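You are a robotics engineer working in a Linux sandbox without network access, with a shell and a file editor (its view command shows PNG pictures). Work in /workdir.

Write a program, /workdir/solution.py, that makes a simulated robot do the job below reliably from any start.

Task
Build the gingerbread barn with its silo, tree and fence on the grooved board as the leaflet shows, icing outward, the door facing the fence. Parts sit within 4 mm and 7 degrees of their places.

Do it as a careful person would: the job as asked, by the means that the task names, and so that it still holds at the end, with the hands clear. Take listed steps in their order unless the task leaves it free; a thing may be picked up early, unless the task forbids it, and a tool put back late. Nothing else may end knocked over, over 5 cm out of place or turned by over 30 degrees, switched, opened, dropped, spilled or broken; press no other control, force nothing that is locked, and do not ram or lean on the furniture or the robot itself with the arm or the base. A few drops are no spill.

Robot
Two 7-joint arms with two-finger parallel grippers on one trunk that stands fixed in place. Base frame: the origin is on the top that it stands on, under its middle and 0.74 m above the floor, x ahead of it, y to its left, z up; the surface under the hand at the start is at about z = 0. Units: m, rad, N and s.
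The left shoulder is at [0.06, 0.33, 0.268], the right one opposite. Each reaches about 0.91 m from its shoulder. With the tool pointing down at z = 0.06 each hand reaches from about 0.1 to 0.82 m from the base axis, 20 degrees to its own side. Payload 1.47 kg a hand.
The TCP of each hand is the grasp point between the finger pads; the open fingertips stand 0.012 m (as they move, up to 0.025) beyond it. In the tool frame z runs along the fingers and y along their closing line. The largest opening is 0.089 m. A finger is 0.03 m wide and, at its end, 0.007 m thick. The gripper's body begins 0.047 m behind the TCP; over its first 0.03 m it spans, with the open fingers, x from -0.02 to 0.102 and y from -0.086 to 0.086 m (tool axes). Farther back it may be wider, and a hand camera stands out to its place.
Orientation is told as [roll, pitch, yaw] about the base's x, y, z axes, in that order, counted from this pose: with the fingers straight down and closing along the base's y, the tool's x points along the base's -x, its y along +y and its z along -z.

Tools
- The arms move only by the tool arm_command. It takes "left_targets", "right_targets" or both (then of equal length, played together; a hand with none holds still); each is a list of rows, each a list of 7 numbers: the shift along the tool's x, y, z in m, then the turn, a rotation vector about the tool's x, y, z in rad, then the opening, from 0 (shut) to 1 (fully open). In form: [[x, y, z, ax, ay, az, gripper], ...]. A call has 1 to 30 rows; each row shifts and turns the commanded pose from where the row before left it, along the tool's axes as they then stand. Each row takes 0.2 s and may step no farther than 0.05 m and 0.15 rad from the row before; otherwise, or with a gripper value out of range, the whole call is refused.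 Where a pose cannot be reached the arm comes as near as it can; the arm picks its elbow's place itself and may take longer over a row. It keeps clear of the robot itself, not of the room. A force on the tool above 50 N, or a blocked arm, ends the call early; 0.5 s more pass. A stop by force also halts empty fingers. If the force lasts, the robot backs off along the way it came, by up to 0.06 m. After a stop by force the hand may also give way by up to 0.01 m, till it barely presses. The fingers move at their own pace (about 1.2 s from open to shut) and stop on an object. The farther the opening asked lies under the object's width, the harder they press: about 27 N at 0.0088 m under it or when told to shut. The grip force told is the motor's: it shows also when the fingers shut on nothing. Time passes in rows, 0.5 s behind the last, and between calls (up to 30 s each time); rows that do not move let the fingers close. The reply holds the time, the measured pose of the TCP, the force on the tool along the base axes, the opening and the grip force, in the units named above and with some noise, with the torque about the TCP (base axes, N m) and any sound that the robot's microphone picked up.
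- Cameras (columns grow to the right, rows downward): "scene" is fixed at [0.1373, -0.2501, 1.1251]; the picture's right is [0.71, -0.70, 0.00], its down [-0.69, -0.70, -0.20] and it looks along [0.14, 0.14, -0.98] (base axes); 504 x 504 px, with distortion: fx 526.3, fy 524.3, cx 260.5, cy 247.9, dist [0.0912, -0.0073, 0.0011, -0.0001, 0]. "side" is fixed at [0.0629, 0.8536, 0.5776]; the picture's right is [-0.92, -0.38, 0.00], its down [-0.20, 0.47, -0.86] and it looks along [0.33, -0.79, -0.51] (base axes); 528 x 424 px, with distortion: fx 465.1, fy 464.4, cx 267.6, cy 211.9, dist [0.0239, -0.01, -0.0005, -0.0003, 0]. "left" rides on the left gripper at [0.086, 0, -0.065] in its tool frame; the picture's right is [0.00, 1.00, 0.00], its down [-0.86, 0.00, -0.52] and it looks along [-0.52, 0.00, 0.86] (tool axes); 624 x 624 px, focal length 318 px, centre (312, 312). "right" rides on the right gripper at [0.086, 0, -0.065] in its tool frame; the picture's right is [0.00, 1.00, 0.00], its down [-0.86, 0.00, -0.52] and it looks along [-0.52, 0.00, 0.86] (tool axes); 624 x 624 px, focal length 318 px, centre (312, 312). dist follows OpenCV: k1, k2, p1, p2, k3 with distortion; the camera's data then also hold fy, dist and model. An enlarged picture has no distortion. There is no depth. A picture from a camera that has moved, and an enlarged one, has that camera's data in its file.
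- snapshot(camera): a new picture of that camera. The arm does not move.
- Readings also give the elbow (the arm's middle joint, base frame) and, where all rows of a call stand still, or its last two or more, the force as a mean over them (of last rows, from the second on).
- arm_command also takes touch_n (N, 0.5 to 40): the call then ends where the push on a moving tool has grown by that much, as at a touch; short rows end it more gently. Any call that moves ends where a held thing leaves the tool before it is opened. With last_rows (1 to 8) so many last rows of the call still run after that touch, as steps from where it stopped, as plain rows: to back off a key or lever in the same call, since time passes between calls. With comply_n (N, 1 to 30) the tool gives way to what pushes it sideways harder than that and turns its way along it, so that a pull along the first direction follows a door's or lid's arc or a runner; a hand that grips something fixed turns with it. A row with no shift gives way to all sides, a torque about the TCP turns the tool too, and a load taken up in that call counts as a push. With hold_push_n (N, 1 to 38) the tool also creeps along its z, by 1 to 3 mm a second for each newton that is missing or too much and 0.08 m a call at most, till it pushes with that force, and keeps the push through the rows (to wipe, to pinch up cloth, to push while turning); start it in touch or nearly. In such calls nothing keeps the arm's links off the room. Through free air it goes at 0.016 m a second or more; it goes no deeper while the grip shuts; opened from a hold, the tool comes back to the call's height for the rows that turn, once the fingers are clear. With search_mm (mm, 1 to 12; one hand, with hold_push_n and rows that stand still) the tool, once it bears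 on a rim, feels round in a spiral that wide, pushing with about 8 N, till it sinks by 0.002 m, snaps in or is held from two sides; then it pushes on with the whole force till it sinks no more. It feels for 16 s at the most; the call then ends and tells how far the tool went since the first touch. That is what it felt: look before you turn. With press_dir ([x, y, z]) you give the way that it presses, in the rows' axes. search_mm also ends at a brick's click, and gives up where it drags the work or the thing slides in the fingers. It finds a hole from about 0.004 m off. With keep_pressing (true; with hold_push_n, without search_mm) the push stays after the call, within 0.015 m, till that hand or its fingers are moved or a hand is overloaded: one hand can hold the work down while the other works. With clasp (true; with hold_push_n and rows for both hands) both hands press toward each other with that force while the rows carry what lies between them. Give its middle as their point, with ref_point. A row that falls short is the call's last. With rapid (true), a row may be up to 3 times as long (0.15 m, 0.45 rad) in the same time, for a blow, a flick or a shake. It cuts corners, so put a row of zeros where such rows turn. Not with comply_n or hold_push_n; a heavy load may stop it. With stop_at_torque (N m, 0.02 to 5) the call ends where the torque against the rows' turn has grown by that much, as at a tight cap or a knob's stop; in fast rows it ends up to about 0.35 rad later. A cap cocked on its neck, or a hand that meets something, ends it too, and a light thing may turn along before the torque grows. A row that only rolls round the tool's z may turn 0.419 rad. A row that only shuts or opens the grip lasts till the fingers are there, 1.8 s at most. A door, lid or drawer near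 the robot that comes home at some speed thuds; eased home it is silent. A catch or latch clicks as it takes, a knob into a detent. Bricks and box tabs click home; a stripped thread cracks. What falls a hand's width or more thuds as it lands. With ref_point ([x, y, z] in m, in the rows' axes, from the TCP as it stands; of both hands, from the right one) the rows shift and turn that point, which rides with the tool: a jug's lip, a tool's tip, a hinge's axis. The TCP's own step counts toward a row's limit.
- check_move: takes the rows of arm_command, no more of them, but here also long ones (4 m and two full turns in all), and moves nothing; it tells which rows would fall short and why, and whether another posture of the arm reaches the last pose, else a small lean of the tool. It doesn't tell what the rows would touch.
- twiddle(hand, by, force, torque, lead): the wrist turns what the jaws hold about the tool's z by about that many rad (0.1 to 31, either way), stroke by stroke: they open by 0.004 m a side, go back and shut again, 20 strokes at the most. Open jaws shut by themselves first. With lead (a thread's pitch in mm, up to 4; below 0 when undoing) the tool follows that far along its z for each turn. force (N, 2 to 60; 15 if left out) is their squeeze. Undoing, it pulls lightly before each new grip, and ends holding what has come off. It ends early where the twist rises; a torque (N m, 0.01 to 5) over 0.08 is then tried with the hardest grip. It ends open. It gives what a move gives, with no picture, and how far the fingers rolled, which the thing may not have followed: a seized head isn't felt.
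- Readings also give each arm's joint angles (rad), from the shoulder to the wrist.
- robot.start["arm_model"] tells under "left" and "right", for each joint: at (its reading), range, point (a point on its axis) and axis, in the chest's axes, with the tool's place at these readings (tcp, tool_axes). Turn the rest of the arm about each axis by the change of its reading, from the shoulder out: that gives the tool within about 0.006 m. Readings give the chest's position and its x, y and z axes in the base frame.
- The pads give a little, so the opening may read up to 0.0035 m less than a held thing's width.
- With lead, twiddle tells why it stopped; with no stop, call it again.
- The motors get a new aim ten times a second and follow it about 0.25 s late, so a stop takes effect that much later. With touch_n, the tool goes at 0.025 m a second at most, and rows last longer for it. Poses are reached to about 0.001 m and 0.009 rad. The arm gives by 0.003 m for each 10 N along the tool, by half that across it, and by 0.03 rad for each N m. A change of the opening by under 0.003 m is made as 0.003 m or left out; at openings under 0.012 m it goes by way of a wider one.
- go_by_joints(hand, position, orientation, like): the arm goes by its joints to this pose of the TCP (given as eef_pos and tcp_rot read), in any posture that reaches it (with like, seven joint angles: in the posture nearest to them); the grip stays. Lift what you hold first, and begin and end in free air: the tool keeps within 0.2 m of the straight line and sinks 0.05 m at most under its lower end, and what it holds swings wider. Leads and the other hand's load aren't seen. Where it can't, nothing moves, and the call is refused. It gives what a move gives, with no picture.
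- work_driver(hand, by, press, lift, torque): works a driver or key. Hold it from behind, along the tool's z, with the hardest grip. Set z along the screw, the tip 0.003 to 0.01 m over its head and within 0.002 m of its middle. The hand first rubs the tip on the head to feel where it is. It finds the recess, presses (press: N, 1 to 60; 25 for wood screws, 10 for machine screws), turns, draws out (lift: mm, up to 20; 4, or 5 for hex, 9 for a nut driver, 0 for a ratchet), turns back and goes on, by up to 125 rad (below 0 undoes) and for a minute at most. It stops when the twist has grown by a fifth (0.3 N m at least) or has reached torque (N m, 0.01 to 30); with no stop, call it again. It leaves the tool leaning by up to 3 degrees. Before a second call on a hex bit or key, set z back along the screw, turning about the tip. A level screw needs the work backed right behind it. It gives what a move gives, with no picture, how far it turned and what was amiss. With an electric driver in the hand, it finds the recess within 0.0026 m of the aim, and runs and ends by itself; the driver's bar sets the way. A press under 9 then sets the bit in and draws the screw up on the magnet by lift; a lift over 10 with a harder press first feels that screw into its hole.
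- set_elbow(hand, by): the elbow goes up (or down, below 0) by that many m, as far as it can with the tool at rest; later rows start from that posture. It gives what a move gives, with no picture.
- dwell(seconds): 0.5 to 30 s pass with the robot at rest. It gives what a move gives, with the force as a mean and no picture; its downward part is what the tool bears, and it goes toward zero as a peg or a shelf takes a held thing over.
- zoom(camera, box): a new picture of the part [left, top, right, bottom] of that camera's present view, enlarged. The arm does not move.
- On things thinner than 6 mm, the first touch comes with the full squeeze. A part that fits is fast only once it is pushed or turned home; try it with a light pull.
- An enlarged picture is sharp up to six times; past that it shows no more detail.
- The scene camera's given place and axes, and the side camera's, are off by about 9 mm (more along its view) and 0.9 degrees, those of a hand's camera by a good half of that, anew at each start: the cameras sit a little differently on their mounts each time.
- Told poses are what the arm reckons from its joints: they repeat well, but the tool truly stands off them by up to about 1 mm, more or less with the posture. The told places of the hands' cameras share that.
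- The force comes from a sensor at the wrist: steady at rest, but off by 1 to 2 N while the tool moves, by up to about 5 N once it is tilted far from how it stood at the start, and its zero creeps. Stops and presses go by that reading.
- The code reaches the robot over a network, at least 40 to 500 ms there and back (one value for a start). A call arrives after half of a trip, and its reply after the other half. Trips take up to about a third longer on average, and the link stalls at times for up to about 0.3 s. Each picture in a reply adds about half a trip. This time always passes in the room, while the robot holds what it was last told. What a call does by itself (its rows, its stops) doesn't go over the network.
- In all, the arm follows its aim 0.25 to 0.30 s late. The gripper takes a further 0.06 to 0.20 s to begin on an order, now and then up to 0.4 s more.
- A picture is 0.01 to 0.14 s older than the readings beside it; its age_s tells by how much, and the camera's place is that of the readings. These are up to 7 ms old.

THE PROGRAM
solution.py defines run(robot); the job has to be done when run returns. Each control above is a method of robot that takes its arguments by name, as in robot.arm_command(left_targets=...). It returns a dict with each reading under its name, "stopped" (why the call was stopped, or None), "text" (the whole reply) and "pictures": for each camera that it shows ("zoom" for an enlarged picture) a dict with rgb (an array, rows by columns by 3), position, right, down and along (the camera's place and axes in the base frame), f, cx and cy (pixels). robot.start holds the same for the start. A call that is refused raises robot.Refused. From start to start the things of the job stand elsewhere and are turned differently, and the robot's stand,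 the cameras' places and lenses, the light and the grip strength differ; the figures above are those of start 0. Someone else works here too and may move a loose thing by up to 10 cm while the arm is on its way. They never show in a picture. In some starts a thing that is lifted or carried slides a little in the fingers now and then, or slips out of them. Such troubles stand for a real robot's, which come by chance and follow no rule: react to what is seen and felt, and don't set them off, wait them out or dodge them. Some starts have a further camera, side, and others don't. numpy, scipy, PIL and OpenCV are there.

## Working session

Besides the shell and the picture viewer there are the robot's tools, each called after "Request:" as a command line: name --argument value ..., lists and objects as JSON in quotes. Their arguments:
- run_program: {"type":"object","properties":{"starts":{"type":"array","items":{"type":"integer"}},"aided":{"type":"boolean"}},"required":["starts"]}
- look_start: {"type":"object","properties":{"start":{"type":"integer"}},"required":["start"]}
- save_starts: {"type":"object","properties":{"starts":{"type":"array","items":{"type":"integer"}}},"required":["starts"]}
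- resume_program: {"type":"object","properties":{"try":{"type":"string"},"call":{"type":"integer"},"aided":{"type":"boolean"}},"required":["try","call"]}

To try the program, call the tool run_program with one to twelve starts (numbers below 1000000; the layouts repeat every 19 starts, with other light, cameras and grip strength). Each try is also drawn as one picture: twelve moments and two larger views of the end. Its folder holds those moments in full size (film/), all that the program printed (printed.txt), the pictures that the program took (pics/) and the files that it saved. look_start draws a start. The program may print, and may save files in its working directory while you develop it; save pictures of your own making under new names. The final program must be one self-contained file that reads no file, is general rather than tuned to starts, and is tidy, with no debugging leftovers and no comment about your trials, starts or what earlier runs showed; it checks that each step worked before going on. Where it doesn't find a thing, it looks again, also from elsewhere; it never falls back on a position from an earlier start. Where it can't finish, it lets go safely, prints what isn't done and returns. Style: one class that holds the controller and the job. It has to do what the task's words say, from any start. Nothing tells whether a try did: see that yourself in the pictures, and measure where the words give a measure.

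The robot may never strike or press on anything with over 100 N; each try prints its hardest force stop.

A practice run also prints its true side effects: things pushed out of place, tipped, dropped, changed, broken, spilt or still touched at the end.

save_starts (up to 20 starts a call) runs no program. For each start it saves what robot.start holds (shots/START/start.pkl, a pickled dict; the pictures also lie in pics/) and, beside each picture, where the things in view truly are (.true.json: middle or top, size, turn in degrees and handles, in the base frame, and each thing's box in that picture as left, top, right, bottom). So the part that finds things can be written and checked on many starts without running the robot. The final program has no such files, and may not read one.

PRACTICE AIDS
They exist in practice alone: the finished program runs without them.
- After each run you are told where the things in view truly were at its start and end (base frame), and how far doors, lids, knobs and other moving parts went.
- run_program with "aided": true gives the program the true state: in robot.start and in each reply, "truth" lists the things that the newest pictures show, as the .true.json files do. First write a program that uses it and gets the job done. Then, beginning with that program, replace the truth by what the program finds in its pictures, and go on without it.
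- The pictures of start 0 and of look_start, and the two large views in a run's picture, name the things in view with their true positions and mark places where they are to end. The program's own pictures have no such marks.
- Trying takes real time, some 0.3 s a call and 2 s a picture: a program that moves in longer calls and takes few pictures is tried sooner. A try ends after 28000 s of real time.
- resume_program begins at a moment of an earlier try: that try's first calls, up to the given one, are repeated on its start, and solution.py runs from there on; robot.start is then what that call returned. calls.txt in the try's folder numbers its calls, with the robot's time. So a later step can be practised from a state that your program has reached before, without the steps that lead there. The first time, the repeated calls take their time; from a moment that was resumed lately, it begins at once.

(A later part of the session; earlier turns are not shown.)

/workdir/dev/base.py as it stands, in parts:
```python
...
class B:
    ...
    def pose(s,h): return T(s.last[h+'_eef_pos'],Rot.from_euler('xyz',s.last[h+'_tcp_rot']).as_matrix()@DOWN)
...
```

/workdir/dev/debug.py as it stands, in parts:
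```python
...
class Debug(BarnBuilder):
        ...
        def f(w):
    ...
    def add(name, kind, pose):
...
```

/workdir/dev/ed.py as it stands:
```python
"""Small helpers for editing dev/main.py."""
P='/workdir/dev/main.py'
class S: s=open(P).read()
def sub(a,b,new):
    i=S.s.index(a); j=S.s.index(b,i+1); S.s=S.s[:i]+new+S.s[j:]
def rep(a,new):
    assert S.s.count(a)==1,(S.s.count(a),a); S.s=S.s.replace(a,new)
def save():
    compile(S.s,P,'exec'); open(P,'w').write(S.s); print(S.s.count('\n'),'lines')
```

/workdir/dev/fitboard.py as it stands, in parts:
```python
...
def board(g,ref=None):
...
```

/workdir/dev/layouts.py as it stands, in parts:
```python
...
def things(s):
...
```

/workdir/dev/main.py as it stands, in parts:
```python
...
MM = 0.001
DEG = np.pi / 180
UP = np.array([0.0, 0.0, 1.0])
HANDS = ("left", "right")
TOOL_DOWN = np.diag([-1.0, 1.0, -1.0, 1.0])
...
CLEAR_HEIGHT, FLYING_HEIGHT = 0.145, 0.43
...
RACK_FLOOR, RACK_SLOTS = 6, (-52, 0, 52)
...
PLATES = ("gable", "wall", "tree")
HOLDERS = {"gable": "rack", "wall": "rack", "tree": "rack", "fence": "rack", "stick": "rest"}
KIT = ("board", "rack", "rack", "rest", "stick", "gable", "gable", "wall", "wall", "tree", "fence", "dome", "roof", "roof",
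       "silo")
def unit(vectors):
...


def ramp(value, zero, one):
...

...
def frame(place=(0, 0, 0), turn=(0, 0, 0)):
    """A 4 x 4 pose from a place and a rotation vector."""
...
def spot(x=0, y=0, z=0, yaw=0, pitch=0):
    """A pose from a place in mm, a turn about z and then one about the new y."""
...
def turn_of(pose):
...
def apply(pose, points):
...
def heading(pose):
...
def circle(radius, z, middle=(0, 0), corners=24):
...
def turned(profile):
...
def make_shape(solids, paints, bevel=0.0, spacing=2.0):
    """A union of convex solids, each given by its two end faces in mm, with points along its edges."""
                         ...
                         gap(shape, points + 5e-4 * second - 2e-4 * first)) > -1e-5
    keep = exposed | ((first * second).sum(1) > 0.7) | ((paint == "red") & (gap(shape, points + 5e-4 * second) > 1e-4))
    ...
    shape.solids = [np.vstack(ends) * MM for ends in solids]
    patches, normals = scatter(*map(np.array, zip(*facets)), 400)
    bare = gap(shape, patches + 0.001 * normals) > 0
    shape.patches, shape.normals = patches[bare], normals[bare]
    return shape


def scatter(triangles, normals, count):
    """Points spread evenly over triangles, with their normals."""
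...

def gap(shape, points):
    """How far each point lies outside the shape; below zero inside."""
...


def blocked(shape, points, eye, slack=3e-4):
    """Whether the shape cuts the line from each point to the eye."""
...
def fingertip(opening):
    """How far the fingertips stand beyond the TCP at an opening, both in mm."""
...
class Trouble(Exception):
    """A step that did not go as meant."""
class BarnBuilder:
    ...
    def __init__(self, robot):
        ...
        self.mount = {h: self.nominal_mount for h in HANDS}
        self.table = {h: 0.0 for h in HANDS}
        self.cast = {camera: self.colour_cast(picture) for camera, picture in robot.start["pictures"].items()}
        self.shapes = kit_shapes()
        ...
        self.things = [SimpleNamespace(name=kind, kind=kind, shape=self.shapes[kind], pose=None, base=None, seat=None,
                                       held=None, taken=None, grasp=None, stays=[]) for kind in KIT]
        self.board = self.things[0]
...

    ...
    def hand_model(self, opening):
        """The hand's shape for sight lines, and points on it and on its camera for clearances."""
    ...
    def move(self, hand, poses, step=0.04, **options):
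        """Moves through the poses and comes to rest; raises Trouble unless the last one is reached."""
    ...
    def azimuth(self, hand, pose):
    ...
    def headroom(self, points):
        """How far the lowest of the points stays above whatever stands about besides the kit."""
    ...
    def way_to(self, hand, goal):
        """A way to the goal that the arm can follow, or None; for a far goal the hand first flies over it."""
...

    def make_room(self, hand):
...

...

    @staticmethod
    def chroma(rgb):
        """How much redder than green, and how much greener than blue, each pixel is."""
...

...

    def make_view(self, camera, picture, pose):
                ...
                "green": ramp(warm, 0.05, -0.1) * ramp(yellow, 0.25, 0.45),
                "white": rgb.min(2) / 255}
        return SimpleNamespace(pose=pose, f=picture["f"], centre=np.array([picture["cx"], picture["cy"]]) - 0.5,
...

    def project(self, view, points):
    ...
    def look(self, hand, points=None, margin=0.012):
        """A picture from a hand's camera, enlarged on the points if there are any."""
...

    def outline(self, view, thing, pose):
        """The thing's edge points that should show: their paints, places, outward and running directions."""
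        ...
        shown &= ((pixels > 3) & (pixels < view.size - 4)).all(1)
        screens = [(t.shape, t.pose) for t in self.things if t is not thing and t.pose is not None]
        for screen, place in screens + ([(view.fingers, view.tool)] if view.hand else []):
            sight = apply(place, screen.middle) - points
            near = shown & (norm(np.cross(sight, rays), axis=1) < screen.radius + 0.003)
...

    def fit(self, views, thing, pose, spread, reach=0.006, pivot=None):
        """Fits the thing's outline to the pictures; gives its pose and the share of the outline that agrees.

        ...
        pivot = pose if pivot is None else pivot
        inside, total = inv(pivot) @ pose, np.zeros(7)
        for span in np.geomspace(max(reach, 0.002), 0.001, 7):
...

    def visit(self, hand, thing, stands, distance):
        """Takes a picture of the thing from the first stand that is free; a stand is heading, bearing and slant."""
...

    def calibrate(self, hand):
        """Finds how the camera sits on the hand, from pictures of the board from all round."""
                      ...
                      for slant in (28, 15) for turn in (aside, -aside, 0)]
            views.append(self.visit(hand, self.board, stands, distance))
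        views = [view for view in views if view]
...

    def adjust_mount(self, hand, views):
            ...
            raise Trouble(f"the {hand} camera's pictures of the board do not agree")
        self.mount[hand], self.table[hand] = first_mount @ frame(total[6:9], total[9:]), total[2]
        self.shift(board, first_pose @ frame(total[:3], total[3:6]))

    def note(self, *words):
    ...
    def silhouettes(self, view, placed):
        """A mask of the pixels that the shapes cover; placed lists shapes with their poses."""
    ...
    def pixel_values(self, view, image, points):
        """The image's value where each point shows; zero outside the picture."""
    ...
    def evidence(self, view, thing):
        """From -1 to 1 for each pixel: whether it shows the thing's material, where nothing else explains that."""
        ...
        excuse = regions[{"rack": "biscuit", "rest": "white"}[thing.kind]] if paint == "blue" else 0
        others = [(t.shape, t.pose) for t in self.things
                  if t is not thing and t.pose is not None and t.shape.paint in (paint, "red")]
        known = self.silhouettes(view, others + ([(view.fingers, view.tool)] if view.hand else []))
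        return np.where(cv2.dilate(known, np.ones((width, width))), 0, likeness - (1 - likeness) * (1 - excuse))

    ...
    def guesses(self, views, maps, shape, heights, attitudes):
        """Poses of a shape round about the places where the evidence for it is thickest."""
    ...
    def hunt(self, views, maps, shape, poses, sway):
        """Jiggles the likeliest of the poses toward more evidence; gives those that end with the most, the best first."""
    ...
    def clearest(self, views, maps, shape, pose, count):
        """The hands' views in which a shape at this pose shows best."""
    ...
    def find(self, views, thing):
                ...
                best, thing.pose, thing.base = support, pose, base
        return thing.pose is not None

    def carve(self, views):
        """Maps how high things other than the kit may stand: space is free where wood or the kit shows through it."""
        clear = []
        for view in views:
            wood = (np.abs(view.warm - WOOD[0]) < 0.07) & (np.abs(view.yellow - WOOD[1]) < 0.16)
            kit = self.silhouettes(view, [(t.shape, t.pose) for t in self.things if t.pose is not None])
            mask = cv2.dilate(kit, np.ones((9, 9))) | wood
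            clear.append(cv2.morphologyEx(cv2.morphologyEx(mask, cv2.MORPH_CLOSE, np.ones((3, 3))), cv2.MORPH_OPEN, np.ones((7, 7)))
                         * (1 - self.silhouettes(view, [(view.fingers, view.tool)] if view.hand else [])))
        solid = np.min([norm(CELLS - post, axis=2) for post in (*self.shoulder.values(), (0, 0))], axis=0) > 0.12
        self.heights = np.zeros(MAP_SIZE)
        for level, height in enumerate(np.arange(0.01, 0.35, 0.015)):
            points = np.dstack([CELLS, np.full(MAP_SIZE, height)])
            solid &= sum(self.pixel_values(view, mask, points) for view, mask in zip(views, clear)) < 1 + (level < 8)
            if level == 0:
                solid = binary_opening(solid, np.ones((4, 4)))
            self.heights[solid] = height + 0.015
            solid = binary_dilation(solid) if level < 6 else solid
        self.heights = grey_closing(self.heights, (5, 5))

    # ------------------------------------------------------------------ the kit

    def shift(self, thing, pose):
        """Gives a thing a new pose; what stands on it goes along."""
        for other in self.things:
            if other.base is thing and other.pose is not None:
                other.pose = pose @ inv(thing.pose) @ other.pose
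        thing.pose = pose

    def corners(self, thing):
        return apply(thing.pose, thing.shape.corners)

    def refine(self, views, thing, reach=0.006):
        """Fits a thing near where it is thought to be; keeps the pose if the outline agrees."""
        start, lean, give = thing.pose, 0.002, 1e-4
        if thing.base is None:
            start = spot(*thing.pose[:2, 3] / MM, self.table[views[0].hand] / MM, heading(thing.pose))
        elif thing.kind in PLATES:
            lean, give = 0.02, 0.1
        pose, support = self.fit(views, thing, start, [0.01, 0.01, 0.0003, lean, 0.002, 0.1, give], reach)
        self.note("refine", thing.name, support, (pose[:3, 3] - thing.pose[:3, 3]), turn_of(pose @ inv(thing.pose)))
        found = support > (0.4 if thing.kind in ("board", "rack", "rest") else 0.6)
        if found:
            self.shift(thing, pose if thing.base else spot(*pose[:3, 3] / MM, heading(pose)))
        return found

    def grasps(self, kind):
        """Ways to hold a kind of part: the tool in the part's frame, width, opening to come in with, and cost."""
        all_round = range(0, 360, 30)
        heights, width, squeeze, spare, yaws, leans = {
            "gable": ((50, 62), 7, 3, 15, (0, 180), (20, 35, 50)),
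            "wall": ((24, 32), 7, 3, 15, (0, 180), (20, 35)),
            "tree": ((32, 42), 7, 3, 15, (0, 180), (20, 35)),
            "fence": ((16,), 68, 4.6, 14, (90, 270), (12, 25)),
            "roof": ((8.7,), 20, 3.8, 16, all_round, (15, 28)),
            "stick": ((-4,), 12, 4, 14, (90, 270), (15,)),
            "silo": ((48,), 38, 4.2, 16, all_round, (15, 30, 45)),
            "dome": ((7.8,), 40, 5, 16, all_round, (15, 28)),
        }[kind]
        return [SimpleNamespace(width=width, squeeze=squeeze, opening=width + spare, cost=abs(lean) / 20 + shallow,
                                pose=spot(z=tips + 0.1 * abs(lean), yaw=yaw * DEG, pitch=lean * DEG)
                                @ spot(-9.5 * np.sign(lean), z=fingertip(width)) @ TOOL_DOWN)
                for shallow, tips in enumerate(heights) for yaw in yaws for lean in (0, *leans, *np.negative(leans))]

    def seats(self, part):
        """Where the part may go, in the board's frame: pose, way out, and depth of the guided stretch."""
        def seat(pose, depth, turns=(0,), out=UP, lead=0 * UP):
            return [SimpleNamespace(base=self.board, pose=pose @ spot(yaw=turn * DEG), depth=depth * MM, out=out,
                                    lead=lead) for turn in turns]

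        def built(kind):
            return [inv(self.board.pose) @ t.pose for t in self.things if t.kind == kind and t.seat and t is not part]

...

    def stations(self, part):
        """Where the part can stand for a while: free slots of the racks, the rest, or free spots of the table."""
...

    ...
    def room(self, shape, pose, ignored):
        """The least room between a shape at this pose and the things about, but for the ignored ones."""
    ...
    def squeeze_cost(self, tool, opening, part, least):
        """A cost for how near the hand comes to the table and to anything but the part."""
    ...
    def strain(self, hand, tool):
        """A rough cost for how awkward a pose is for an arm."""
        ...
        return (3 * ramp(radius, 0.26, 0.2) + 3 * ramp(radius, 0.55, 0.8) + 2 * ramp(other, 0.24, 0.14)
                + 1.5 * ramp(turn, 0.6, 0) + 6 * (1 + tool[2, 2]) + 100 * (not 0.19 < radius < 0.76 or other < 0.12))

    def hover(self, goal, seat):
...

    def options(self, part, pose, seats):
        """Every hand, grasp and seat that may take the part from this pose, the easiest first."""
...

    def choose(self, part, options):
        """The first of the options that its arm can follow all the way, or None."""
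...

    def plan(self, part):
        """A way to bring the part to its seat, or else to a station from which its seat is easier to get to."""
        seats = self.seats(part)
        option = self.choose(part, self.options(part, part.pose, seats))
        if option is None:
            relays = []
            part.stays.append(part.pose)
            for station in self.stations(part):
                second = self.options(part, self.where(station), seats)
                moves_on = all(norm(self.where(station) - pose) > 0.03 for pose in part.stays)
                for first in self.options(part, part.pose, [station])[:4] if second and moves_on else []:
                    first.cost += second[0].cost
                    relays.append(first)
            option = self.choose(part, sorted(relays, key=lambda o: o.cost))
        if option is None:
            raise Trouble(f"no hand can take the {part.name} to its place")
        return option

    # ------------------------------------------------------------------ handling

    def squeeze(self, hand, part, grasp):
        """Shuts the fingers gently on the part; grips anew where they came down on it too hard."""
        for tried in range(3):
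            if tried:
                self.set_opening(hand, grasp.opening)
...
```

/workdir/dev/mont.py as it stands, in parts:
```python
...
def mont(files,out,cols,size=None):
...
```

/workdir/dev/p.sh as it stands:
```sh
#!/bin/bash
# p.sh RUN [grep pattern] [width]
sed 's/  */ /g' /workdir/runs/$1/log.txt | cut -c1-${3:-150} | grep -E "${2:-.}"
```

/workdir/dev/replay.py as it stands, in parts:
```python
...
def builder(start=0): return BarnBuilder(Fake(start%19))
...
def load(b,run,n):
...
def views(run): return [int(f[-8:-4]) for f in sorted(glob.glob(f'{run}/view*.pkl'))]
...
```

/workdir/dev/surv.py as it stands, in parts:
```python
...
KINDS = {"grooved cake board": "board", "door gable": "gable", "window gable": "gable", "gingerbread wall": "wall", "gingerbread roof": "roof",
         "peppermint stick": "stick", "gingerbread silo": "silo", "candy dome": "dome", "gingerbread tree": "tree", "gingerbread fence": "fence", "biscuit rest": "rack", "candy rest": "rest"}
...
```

```bash
cd /workdir/dev && cat > chk.py <<'E'
"""Compares a survey's state with the truth of its layout."""
import sys; sys.path.insert(0,'/workdir/dev')
from surv import *
from layouts import things
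def check(run):
    n=int(run.split('start')[1]); f=sorted(glob.glob(f'/workdir/runs/{run}/state*.pkl'))
    if not f: return print(run,'no state')
    st=pickle.load(open(f[0],'rb')); T=things(n%19); out=[]
    for th in st['things']:
        name={'rack':'wall','rest':'stick'}.get(th.kind,th.kind)
        t=min([t for t in T if KINDS.get(t['name'])==name],key=lambda t:norm(np.array(t['centre'][:2])-th.pose[:2,3]))
        per=360 if th.kind in('board','gable','wall') else 180
        dy=(t['yaw']-heading(th.pose)/DEG+per/2)%per-per/2
        out.append(f"{th.name[:4]} {norm(th.pose[:2,3]-t['centre'][:2])*1000:.0f}"+(f"/{dy:.0f}" if th.kind not in('dome','silo') and abs(dy)>1.5 else '')+(' WRONG' if th.kind=='gable' and th.name!=t['name'] else ''))
    print(run,' '.join(out))
    return st
if __name__=='__main__':
    for r in sys.argv[1:]: check(r)
E
python3 chk.py 033_start{0,2,9,11,13,17}; for r in 0 2 9 11 13 17; do ./p.sh 033_start$r "calibrated|refused|Error|cpu" 130; done
cat > /tmp/t2.py <<'E'
import sys; sys.path.insert(0,'/workdir/dev')
from chk import *
from mont import mont
ims=[]
for run in sys.argv[1:]:
    st=pickle.load(open(sorted(glob.glob(f'/workdir/runs/{run}/state*.pkl'))[0],'rb')); b=builder(int(run.split('start')[1])); R='/workdir/runs/'+run
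    for k in views(R):
        d=pickle.load(open(f'{R}/view{k:04d}.pkl','rb'))
        if d['things'][1][2] is not None and d['things'][3][2] is None and d['hand']:
            v=load(b,R,k); ims.append(v.raw[:,:,::-1])
mont(ims,'/tmp/m.png',6,320)
E
python3 /tmp/t2.py 033_start{0,2,9,11,13,17}
```

```text
033_start0 boar 0 rack 1 rack 1 rest 0 stic 1 gabl 0/180 WRONG gabl 0/-179 WRONG wall 1/180 wall 1/-179 tree 0 fenc 1 dome 1 roof 1 roof 3 silo 3
033_start2 boar 0 rack 0 rack 1 rest 1 stic 3 gabl 1/-180 WRONG gabl 1 WRONG wall 1/-180 wall 1 tree 0 fenc 0 dome 0 roof 2 roof 2 silo 5
033_start9 boar 1 rack 1 rack 1 rest 2 stic 2 gabl 1/179 WRONG gabl 1/-180 WRONG wall 1/180 wall 1/179 tree 0 fenc 1 dome 1 roof 2 roof 4 silo 2
033_start11 boar 1 rack 1 rack 1 rest 2 stic 2 gabl 1/180 WRONG gabl 1/180 WRONG wall 1/179 wall 1/-179 tree 1 fenc 1 dome 1 roof 2 roof 2 silo 1
033_start13 boar 1 rack 1 rack 1 rest 1 stic 1 gabl 0/180 WRONG gabl 1/-179 WRONG wall 0/180 wall 1/-179 tree 0 fenc 1 dome 0 roof 3 roof 3 silo 2
033_start17 boar 1 rack 1 rack 1 rest 1 stic 1 gabl 1/180 WRONG gabl 1/-180 WRONG wall 1/179 wall 1/-180 tree 1 fenc 0 dome 1 roof 5 roof 1 silo 3
[66 t=110.2] calibrated left 6 0.8686 [-6.31 -1.77 0.03 -0.02 0.03 7.5 3.59 0.84 10.54 -9.62 4.54 9.41]
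[97 t=157.8] calibrated right 6 0.8616 [ 0.25 0.2 0.03 -0. 0.04 -0.56 -1.35 -5.37 1.41 -8.99 -5.99 -10.84]
cpu 15.738170052
[98 t=156.8] calibrated left 6 0.7647 [ 1.05 3.11 0.02 -0.01 -0.04 -11.87 -0.41 2.2 9.16 6.9 -3.74 6.46]
[132 t=214.2] calibrated right 6 0.8817 [-1.28 -0.06 0.01 -0.04 -0.01 0.7 -2.13 -1.08 3.78 4.78 -1.12 11.09]
cpu 19.146788294
[66 t=108.7] calibrated left 6 0.849 [-5.26 -4.25 0. -0.02 -0. 4.8 0.71 3.2 -2.14 -0.58 5.39 -6.13]
[97 t=155.8] calibrated right 6 0.9026 [ 0.41 0.8 0.01 -0.04 0. -2.73 2.75 -3.96 3.6 -10.72 1.09 -4.94]
cpu 15.084061275
[67 t=116.1] calibrated left 6 0.8532 [ 1.08 5.78 0. -0.01 -0.04 -3.57 -1.91 -0.39 4.9 -4.78 2.33 5.61]
[103 t=166.3] calibrated right 6 0.8625 [ 0.09 -0.38 -0.02 0. -0.04 -0.19 2.27 -1.44 -13.54 -2.16 1.21 3.87]
cpu 15.399615112
[67 t=130.8] calibrated left 6 0.8747 [ 2.18 -10.66 -0. -0.03 -0.01 -12.17 1.58 -3.8 -2.14 7.1 10.21 2.61]
[105 t=186.8] calibrated right 6 0.9127 [ 0.04 -0.21 -0.03 -0.02 -0.01 0.61 -1.7 2.55 -5.1 -7.73 -7.34 -2.14]
cpu 15.425502058
[66 t=124.8] calibrated left 6 0.798 [ -3.3 -3.83 -0.03 0.01 -0.01 -2.11 -5.28 -0.07 -10.76 -6.4 1.66 7.34]
[101 t=189.2] calibrated right 6 0.8752 [ 0.74 -0.86 -0.01 0.01 0. -1.54 -2.04 -6.09 -7.47 -3.57 -6.68 6.7 ]
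cpu 15.979800461
```

View /tmp/m.png

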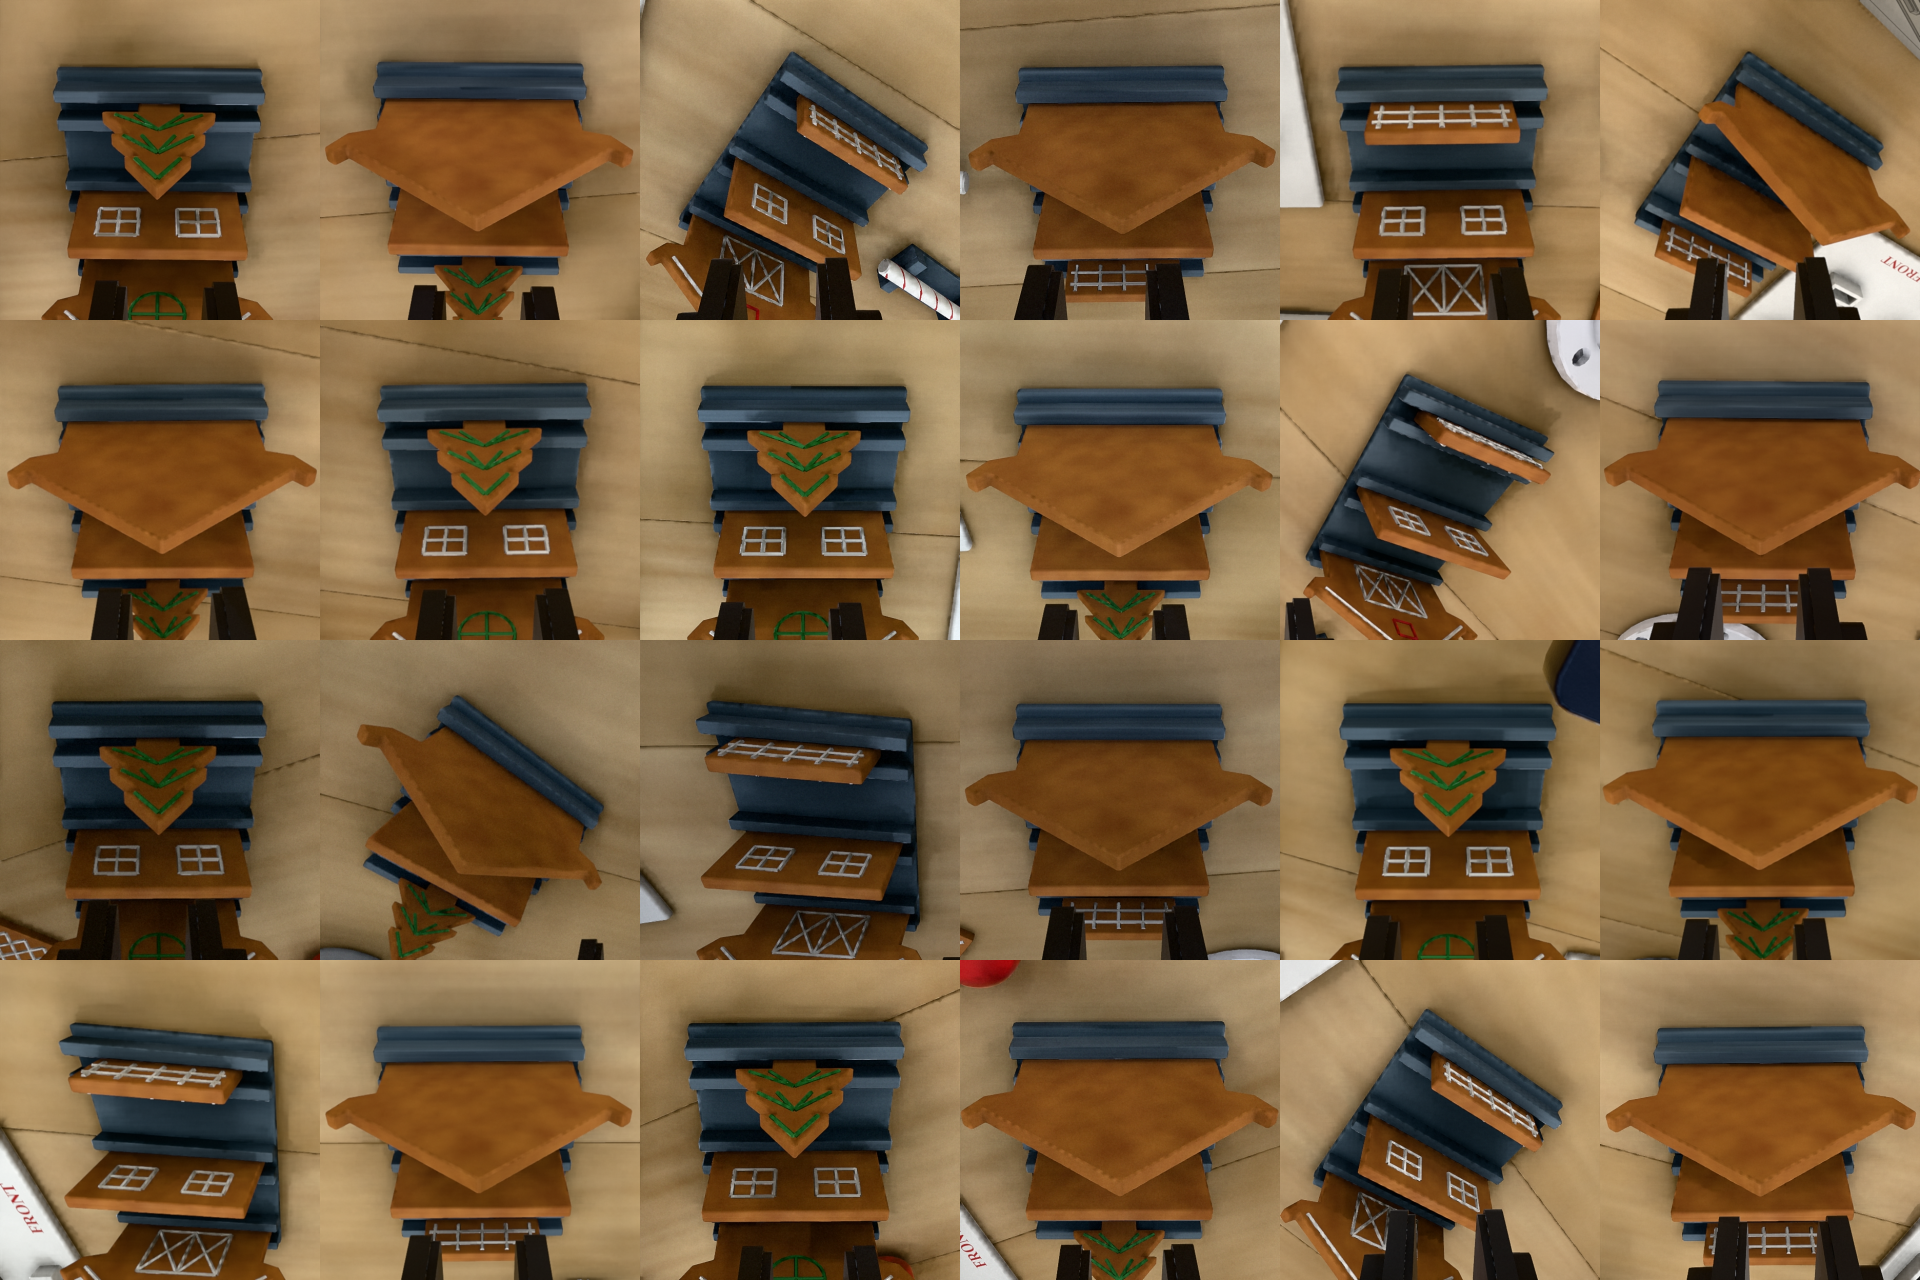

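```bash
cd /workdir/dev && cat > /tmp/t2.py <<'E'
import sys; sys.path.insert(0,'/workdir/dev')
from chk import *
from mont import mont
ims=[]
run='033_start2'
st=pickle.load(open(sorted(glob.glob(f'/workdir/runs/{run}/state*.pkl'))[0],'rb')); b=builder(int(run.split('start')[1])); R='/workdir/runs/'+run
vs=[]
for k in views(R):
    d=pickle.load(open(f'{R}/view{k:04d}.pkl','rb'))
    if d['things'][1][2] is not None and d['things'][3][2] is None and d['hand']: vs.append(load(b,R,k))
def rect(v,P,side):
    X,Z=np.meshgrid(np.arange(-65,65,0.25),np.arange(100,0,-0.25)); pts=apply(P,np.dstack([X,0*X+side*4.2,Z])*MM)
    g=b.project(v,pts).astype(np.float32); im=cv2.remap(v.raw[:,:,::-1].copy(),g,None,cv2.INTER_LINEAR)
    for z in range(0,100,10): cv2.line(im,(0,400-z*4),(12,400-z*4),(0,255,255)); cv2.putText(im,str(z),(14,403-z*4),0,0.35,(0,255,255))
    for x in range(-60,61,10): cv2.line(im,(260+x*4,0),(260+x*4,10),(0,255,255))
    return im
for t in st['things']:
    if t.kind in('gable','wall','fence'):
        for v in (vs[0],vs[3]):
            e=apply(inv(t.pose),v.pose[:3,3])
            if abs(e[0])<0.1: ims.append(rect(v,t.pose,np.sign(e[1])))
R='/workdir/runs/030_start6'; b=builder(6)
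for k in views(R):
    if 322<k<340 and len(ims)<6:
        v=load(b,R,k); t=[t for t in b.things if t.kind=='silo'][0]; e=v.pose[:3,3]-t.pose[:3,3]
        P=frame(t.pose[:3,3],(np.arctan2(e[1],e[0])+np.pi/2)*UP)@spot(0,-15); ims.append(rect(v,P,-1))
mont(ims,'/tmp/m.png',3)
E
python3 /tmp/t2.py
```

```text
(no output)
```

View /tmp/m.png

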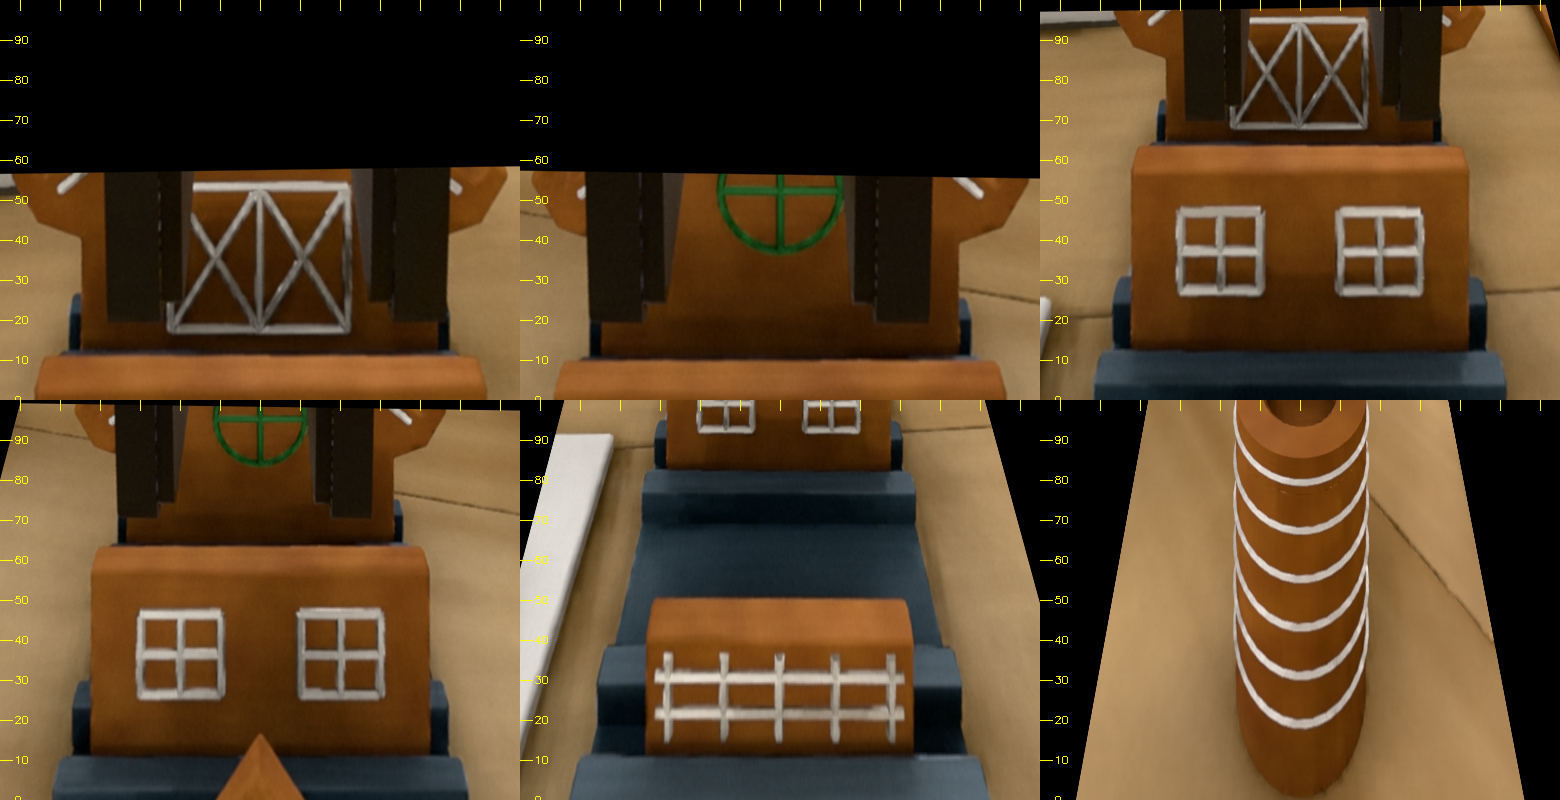

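```bash
cd /workdir/dev
cat > /tmp/e.py <<'E'
import sys; sys.path.insert(0,'/workdir/dev')
from ed import *
# ---- constants
rep('''KIT = ("board",''','''ICING = {"door gable": ("icing", (-25, -5, 14), (25, 0, 56)), "window gable": ("green", (-18, -5, 34), (18, 0, 70)),
         "wall": ("icing", (-33, -5, 23), (33, 0, 50)), "fence": ("icing", (-33, -5, 12), (33, 5, 38)),
         "roof": ("icing", (-35, -60, 6), (35, 60, 8)), "silo": ("icing", (-20, -20, 15), (20, 20, 82))}
KIT = ("board",''')
rep('''    patches, normals = scatter(*map(np.array, zip(*facets)), 400)
    bare = gap(shape, patches + 0.001 * normals) > 0
    shape.patches, shape.normals = patches[bare], normals[bare]
''','''    patches, normals = scatter(*map(np.array, zip(*facets)), 400)
    bare = gap(shape, patches + 0.001 * normals) > 0
    shape.patches, shape.normals = patches[bare], normals[bare]
    dots, normals = scatter(*map(np.array, zip(*facets)), 4000)
    inland = (gap(shape, dots + 0.001 * normals) > 0) & (gap(shape, dots - 0.003 * normals) < -0.0025)
    shape.dots, shape.dot_normals = dots[inland], normals[inland]
''')
rep('''def gap(shape, points):''','''def resting(shape, attitude):
    """The pose in which a shape, turned like this, lies on z = 0 with its middle over the origin."""
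    middle = apply(attitude, shape.middle)
    return frame((-middle[0], -middle[1], -apply(attitude, shape.corners)[:, 2].min())) @ attitude


def gap(shape, points):''')
rep('''        self.table = {h: 0.0 for h in HANDS}
''','''        self.calibrated = set()
''')
rep('''                                       held=None, taken=None, grasp=None, stays=[]) for kind in KIT]''','''                                       known=False, read=False, held=None, taken=None, grasp=None, stays=[], tried=[])
                       for kind in KIT]''')
rep('''        self.mount[hand], self.table[hand] = first_mount @ frame(total[6:9], total[9:]), total[2]
''','''        self.mount[hand] = first_mount @ frame(total[6:9], total[9:])
        self.calibrated.add(hand)
''')
rep('''                "white": rgb.min(2) / 255}''','''                "icing": ramp(np.hypot(warm, yellow), 0.45, 0.25) * ramp(rgb.min(2), 35, 70),
                "white": rgb.min(2) / 255}''')
# ---- screens
rep('''        screens = [(t.shape, t.pose) for t in self.things if t is not thing and t.pose is not None]
        for screen, place in screens + ([(view.fingers, view.tool)] if view.hand else []):
''','''        for screen, place in self.screens(view, thing):
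''')
rep('''    def outline(self, view''','''    def screens(self, view, thing=None):
        """The shapes, with their poses, that may hide a thing in a view."""
        others = [(t.shape, t.pose) for t in self.things if t is not thing and t.pose is not None]
        return others + ([(view.fingers, view.tool)] if view.hand else [])

    def outline(self, view''')
rep('''        others = [(t.shape, t.pose) for t in self.things
                  if t is not thing and t.pose is not None and t.shape.paint in (paint, "red")]
        known = self.silhouettes(view, others + ([(view.fingers, view.tool)] if view.hand else []))
''','''        known = self.silhouettes(view, [s for s in self.screens(view, thing) if s[0].paint in (paint, "red", "black")])
''')
rep('''    def fit(self, views, thing, pose, spread, reach=0.006, pivot=None):''','''    def fit(self, views, thing, pose, spread, reach=0.006, pivot=None, squash=0.0):''')
rep('''        inside, total = inv(pivot) @ pose, np.zeros(7)''','''        inside, total = inv(pivot) @ pose, np.append(np.zeros(6), squash)''')
sub('''    def visit(self''','''    def calibrate''','''    def in_sight(self, views, thing):
        """Whether enough of a thing's outline should show to judge it by."""
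        return sum(len(self.outline(view, thing, thing.pose)[1]) for view in views) > 40

    def visit(self, hand, points, stands, distance):
        """Takes a picture of the points from the first stand that is free; a stand is heading, bearing and slant."""
        for yaw, bearing, slant in stands:
            eye = points.mean(0) + distance * apply(spot(yaw=bearing, pitch=slant), UP)
            pose = spot(yaw=yaw, pitch=-max(0, slant - 30 * DEG)) @ TOOL_DOWN
            pose[:3, 3] = eye - pose[:3, :3] @ self.mount[hand][:3, 3]
            skin = apply(pose, self.hand_model(89).skin)
            free = self.strain(hand, pose) < 50 and self.headroom(skin) > 0.02 and skin[:, 2].min() > CLEAR_HEIGHT - 0.01
            way = self.way_to(hand, pose) if free else None
            if way:
                self.move(hand, way)
                return self.look(hand, points, 0.025)
        return None

    def close_ups(self, points, bearings, distance=0.27):
        """Slanted pictures of the points from about these bearings, by the hand that has the easier way."""
        for hand in sorted(HANDS, key=lambda h: abs(norm(points.mean(0)[:2] - self.shoulder[h]) - 0.4)):
            self.make_room(hand)
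            self.grip[hand] = 1.0
            views = [self.visit(hand, points, [(bearing + (180 + turn) * DEG, bearing + aside * DEG, slant * DEG)
                                               for slant in (36, 24, 48) for aside in (0, 30, -30, 55, -55)
                                               for turn in (aside, aside + 40, aside - 40)], distance)
                     for bearing in bearings]
            views = [view for view in views if view]
            if len(views) > 1:
                break
        return views

''')
rep('''            views.append(self.visit(hand, self.board, stands, distance))''','''            views.append(self.visit(hand, apply(self.board.pose, self.board.shape.solids[0]), stands, distance))''')
rep('''        return thing.pose is not None

    def carve''','''        return thing.pose is not None

    def track_down(self, views, part):
        """Looks for a part that may lie anywhere and any way up, and checks it from near by."""
        shape, sway = part.shape, [0.008] * 3 + [0.3] * 3
        attitudes = [spot(yaw=yaw * DEG) @ frame(turn=(roll * DEG, 0, 0)) @ spot(pitch=pitch * DEG)
                     for yaw in range(0, 180, 45) for roll in range(-90, 90, 45) for pitch in range(0, 360, 60)]
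        maps = [self.evidence(view, part) for view in views]
        poses = self.guesses(views, maps, shape, (0.006, 0.022, 0.04, 0.06, 0.085, 0.11), attitudes)
        middles = []
        for pose in self.hunt(views, maps, shape, poses, sway):
            middle = apply(pose, shape.middle)
            if len(middles) == 2 or any(norm(middle - other) < 0.04 for other in middles):
                continue
            middles.append(middle)
            near = self.close_ups(middle + circle(0.6 * shape.radius + 0.01, 0), np.array([60, 180, 300]) * DEG)
            both = near + self.clearest(views, maps, shape, pose, 3)
            poses = [frame(middle + 0.01 * step) @ attitude @ frame(-shape.middle)
                     for step in np.vstack([np.eye(3), -np.eye(3)]) for attitude in attitudes]
            poses = self.hunt(both, [self.evidence(view, part) for view in both], shape, poses + [pose], sway)
            fits = [self.fit(near, part, pose, [0.005] * 3 + [0.15] * 3 + [1e-4], 0.008, frame(middle))
                    for pose in poses if near]
            fits = [found for found in fits if apply(found[0], shape.corners)[:, 2].min() > -0.004]
            pose, support = max(fits, key=lambda found: found[1], default=(None, 0))
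            self.note("tracked", part.name, len(near), [round(found[1], 2) for found in fits], middle)
            if support > 0.45:
                part.pose, part.base, part.stays = pose, None, []
                self.read_icing(near, part)
                if part.kind in ("stick", "silo", "dome"):
                    axis, mark = ((0, 1, 0), 2) if part.kind == "stick" else (UP, 0)
                    spins = [part.pose @ frame(turn=np.multiply(axis, angle * DEG)) for angle in range(360)]
                    part.pose = max(spins, key=lambda spun: spun[2, mark])
                self.note("lies", part.name, apply(part.pose, shape.middle), part.pose[2, :3])
                return True
        return False

    def read_icing(self, views, part):
        """Turns the part's pose the way round that its icing shows, and tells the two gables apart."""
        taken = [t.name for t in self.things if t is not part and t.kind == "gable"]
        names = [name for name in ICING if name.endswith(part.kind) and name not in taken]
        shape, seen = part.shape, {}
        for view in views:
            points = apply(part.pose, shape.dots + 7e-4 * shape.dot_normals)
            shown = (shape.dot_normals @ part.pose[:3, :3].T * unit(view.pose[:3, 3] - points)).sum(1) > 0.25
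            for screen, place in self.screens(view):
                shown &= ~blocked(screen, apply(inv(place), points), apply(inv(place), view.pose[:3, 3]))
            for key, image in (("any", np.ones(view.warm.shape)), *((key, view.maps[key]) for key in ("icing", "green"))):
                seen[key] = seen.get(key, 0) + shown * self.pixel_values(view, image, points)
        centre = frame(shape.solids[0].mean(0) * UP)
        turns = np.pi * np.array([(0, 0, 0), (0, 0, 1), (0, 1, 0), (1, 0, 0)])[:2 if part.kind == "gable" else 4]
        choices = []
        for name, flip in product(names, [centre @ frame(turn=turn) @ inv(centre) for turn in turns]) if views else ():
            colour, low, high = ICING[name]
            local = apply(flip, shape.dots) / MM
            inside = ((local > low) & (local < high)).all(1)
            merit = np.where(inside, seen[colour] - 0.06 * seen["any"], -seen["icing"] - seen["green"]).sum()
            choices.append((round(merit + 1e-3 * (part.pose @ flip)[2, 2], 6), name, part.pose @ flip, seen[colour][inside].sum()))
        _, part.name, part.pose, amount = max(choices, key=lambda c: c[0], default=(0, part.name, part.pose, 0))
        part.read = amount > 5
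        self.note("icing", part.name, amount, [round(c[0]) for c in choices])

    def carve''')
sub('''    def refine(self''','''    def seats(self''','''    def refine(self, views, thing, reach=0.006):
        """Fits a thing near where it is thought to be; keeps the pose if the outline agrees."""
        start, lean, give = thing.pose, 0.002, 1e-4
        standing = start[2, 2] > 0.995 and abs(start[2, 3]) < 0.003
        if standing:
            start = spot(*start[:2, 3] / MM, 0, heading(start))
        elif thing.kind in PLATES and abs(start[2, 1]) < 0.2:
            lean, give = 0.02, 0.1
        foot = np.append(start[:2, 3], apply(start, thing.shape.corners)[:, 2].min())
        pose, support = self.fit(views, thing, start, [0.01, 0.01, 0.0003, lean, 0.002, 0.1, give], reach,
                                 frame(foot, heading(start) * UP))
        self.note("refine", thing.name, support, (pose[:3, 3] - thing.pose[:3, 3]), turn_of(pose @ inv(thing.pose)))
        found = support > (0.4 if thing.kind in ("board", "rack", "rest", "silo") else 0.55)
        if found:
            self.shift(thing, spot(*pose[:3, 3] / MM, heading(pose)) if standing else pose)
        return found

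    def grasps(self, part, tumbled):
        """Ways to hold a part: the tool in the part's frame, width, opening to come in with, and cost."""
        def ways(base, heights, width, squeeze, spare, yaws, leans, rough=False):
            return [SimpleNamespace(width=width, squeeze=squeeze, opening=min(width + spare, 88.9), rough=rough,
                                    cost=abs(lean) / 20 * (not tumbled) + shallow + 2 * (width > 85),
                                    pose=base @ spot(z=tips + 0.1 * abs(lean), yaw=yaw * DEG, pitch=lean * DEG)
                                    @ spot(-9.5 * np.sign(lean), z=fingertip(width)) @ TOOL_DOWN)
                    for shallow, tips in enumerate(heights) for yaw in yaws for lean in (0, *leans, *np.negative(leans))]

        all_round = range(0, 360, 30)
        grasps = ways(np.eye(4), *{
            "gable": ((50, 62), 7, 3, 15, (0, 180), (20, 35, 50)),
            "wall": ((24, 32), 7, 3, 15, (0, 180), (20, 35)),
            "tree": ((32, 42), 7, 3, 15, (0, 180), (20, 35)),
            "fence": ((16,), 68, 4.6, 14, (90, 270), (12, 25)),
            "roof": ((8.7,), 20, 3.8, 16, all_round, (15, 28)),
            "stick": ((-4,), 12, 4, 14, (90, 270), (15,)),
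            "silo": ((48,), 38, 4.2, 16, all_round, (15, 30, 45, 60)[:3 + tumbled]),
            "dome": ((7.8,), 40, 5, 16, all_round, (15, 28)),
        }[part.kind])
        if not tumbled:
            return grasps
        for x, z, angle, width in EDGE_GRIPS.get(part.kind, ()):
            for mirror, face in product((0, np.pi), (-1, 1)):
                base = spot(yaw=mirror) @ spot(x, 3.5 * face, z, 0, -angle * DEG) @ frame(turn=(face * 90 * DEG, 0, 0))
                grasps += ways(base, (1.2,), width, 4.6, 14, (90, 270), (45, 58), True)
        if part.kind in ("wall", "fence"):
            for pitch in (0, np.pi):
                grasps += ways(frame(part.shape.middle) @ spot(pitch=pitch), (-4,), 7, 3, 15, (0, 180), (45,), True)
        if part.kind == "roof":
            for y, pitch in product((-10, 10), (0, np.pi)):
                grasps += ways(spot(0, y, 3.35, 0, pitch), (-2.2, 1), 69.2, 4.6, 10, (90, 270), (45,), True)
        return grasps

''')
rep('''ICING = {"door''','''EDGE_GRIPS = {"wall": ((0, 33, 0, 85.5), (0, 23, 0, 85.5), (5, 28, 90, 56.1)), "tree": ((0, 33, 0, 42.8),),
              "fence": ((0, 29, 0, 68), (0, 9, 0, 68), (5, 19, 90, 38.1)), "gable": ((22, 34, 70, 77),)}
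ICING = {"door''')
sub('''    def stations(self''','''    @staticmethod
    def where''','''    def stations(self, part, tumbled=False):
        """Where the part can stand for a while: free slots of the racks, the rest, or free spots of the table."""
        def station(base, pose):
            return SimpleNamespace(base=base, pose=pose, depth=0.012 if base else 0.004, out=UP, lead=0 * UP)

        shape, on_end = part.shape, [frame(turn=(side * 90 * DEG, 0, 0)) for side in (-1, 1)]
        slotted, loose = ([np.eye(4)], []) if part.kind in HOLDERS else ([], [np.eye(4)])
        if tumbled:
            sideways = {"wall": (90, 180, 270), "fence": (90, 180, 270), "gable": (71.5, -71.5)}.get(part.kind, ())
            slotted += [resting(shape, spot(pitch=angle * DEG)) for angle in sideways]
            slotted += [spot(z=59.1) @ turn @ spot(z=-3.35) for turn in on_end if part.kind == "roof"]
            loose += [resting(shape, turn) for turn in on_end if part.kind in (*EDGE_GRIPS, "silo")]
            loose += [spot(z=6)] * (part.kind == "stick")
        slots = [spot(z=20)] if part.kind == "stick" else [spot(0, y, RACK_FLOOR) for y in RACK_SLOTS]
        holders = [t for t in self.things if t.kind == HOLDERS.get(part.kind, "rack") and t.pose is not None]
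        stations = [station(holder, slot @ attitude) for holder, slot, attitude in product(holders, slots, slotted)]
        stations = [s for s in stations if self.room(shape, self.where(s), (part, s.base)) > 0.015]
        stations += [station(None, place @ spot(yaw=yaw * DEG) @ attitude) for attitude in loose
                     for place in self.free_spots(part)[:4 if tumbled else 10] for yaw in (0, 90)]
        return [station(s.base, frame(s.pose[:3, 3]) @ spot(yaw=yaw) @ frame(-s.pose[:3, 3]) @ s.pose)
                for s in stations for yaw in (0, np.pi)]

    def free_spots(self, part):
        """Spots of the table with room for the part, the roomiest and handiest first."""
        disc = make_shape(turned([(part.shape.radius / MM, 0), (part.shape.radius / MM, 20)]), "white", spacing=8)
        spots = [spot(x, y) for x in range(130, 500, 50) for y in range(-600, 601, 50)]
        rooms = [min(self.room(disc, s, (part,)), 0.04 + self.headroom(apply(s, 1.5 * disc.skin)), 0.05,
                     min(norm(s[:2, 3] - base) for base in self.shoulder.values()) - 0.19) for s in spots]
        ranks = [room - 0.05 * norm(s[:2, 3] - (0.33, 0)) for s, room in zip(spots, rooms)]
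        return [spots[i] for i in np.argsort(ranks)[::-1] if rooms[i] > 0.01]

''')
rep('''100 * (not 0.19 < radius < 0.76 or other < 0.12))''','''100 * (not 0.19 < radius < 0.76 or other < 0.12
                                                                              or tool[2, 2] > -0.4))''')
sub('''    def options(self''','''    def choose''','''    def efforts(self, part, pose, grasps, taking):
        """For each hand and grasp, a cost for taking the part from this pose or for leaving it there."""
        efforts = np.array([[self.strain(hand, pose @ grasp.pose) for grasp in grasps] for hand in HANDS])
        for i in np.flatnonzero(efforts.min(0) < 50):
            tool, grasp = pose @ grasps[i].pose, grasps[i]
            if taking:
                failed = sum(np.allclose(grasp.pose, other) for other in part.tried)
                efforts[:, i] += grasp.cost + 2 * failed + self.squeeze_cost(tool, grasp.opening, part, 0.0005)
            else:
                efforts[:, i] += self.squeeze_cost(tool, min(grasp.width + 8, 88.9), part, -0.004 * (part.kind == "stick"))
        return np.where(efforts < 50, efforts, np.inf)

    def options(self, part, grasps, seats, costs):
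        """Every hand, grasp and seat of finite cost, the easiest first."""
        options = []
        for s, h, g in np.argwhere(np.isfinite(costs)):
            take, put = part.pose @ grasps[g].pose, self.where(seats[s]) @ grasps[g].pose
            wrists = [(heading(pose) - self.azimuth(HANDS[h], pose)) % (2 * np.pi) for pose in (take, put)]
            options.append(SimpleNamespace(cost=costs[s, h, g] + 0.15 * abs(wrists[1] - wrists[0]), hand=HANDS[h],
                                           grasp=grasps[g], seat=seats[s], take=take, put=put))
        return sorted(options, key=lambda option: option.cost)

''')
sub('''    def plan(self''','''    # ------------------------------------------------------------------ handling''','''    def plan(self, part):
        """A way to bring the part to its seat, or else to a station from which its seat is easier to get to."""
        tumbled = part.pose[2, 2] < 0.9
        grasps, seats = self.grasps(part, tumbled), self.seats(part)
        here = self.efforts(part, part.pose, grasps, True)
        ends = np.array([self.efforts(part, self.where(seat), grasps, False) for seat in seats])
        ends[..., [grasp.rough for grasp in grasps]] = np.inf
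        option = self.choose(part, self.options(part, grasps, seats, here + ends))
        part.stays.append(part.pose)
        stations = [] if option else [s for s in self.stations(part, tumbled)
                                      if all(norm(self.where(s) - pose) > 0.03 for pose in part.stays)]
        if stations:
            takes, puts = (np.array([self.efforts(part, self.where(s), grasps, taking) for s in stations])
                           for taking in (True, False))
            onward = ends.min(0)
            for _ in range(4):
                relays = puts + (takes + onward).min((1, 2), keepdims=True) + 3
                onward = np.minimum(onward, relays.min(0))
            option = self.choose(part, self.options(part, grasps, stations, here + relays))
        if option is None:
            raise Trouble(f"no hand can take the {part.name} to its place")
        return option

''')
save()
E
python3 /tmp/e.py; grep -n "self.table" main.py debug.py
```

```text
1273 lines
debug.py:55:                         load=[i for i, t in enumerate(self.things) if hand and t is self.load[hand]], n=self.robot.n, mount=self.mount, table=self.table), open(f"view{self.robot.n:04d}.pkl", "wb"))
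```

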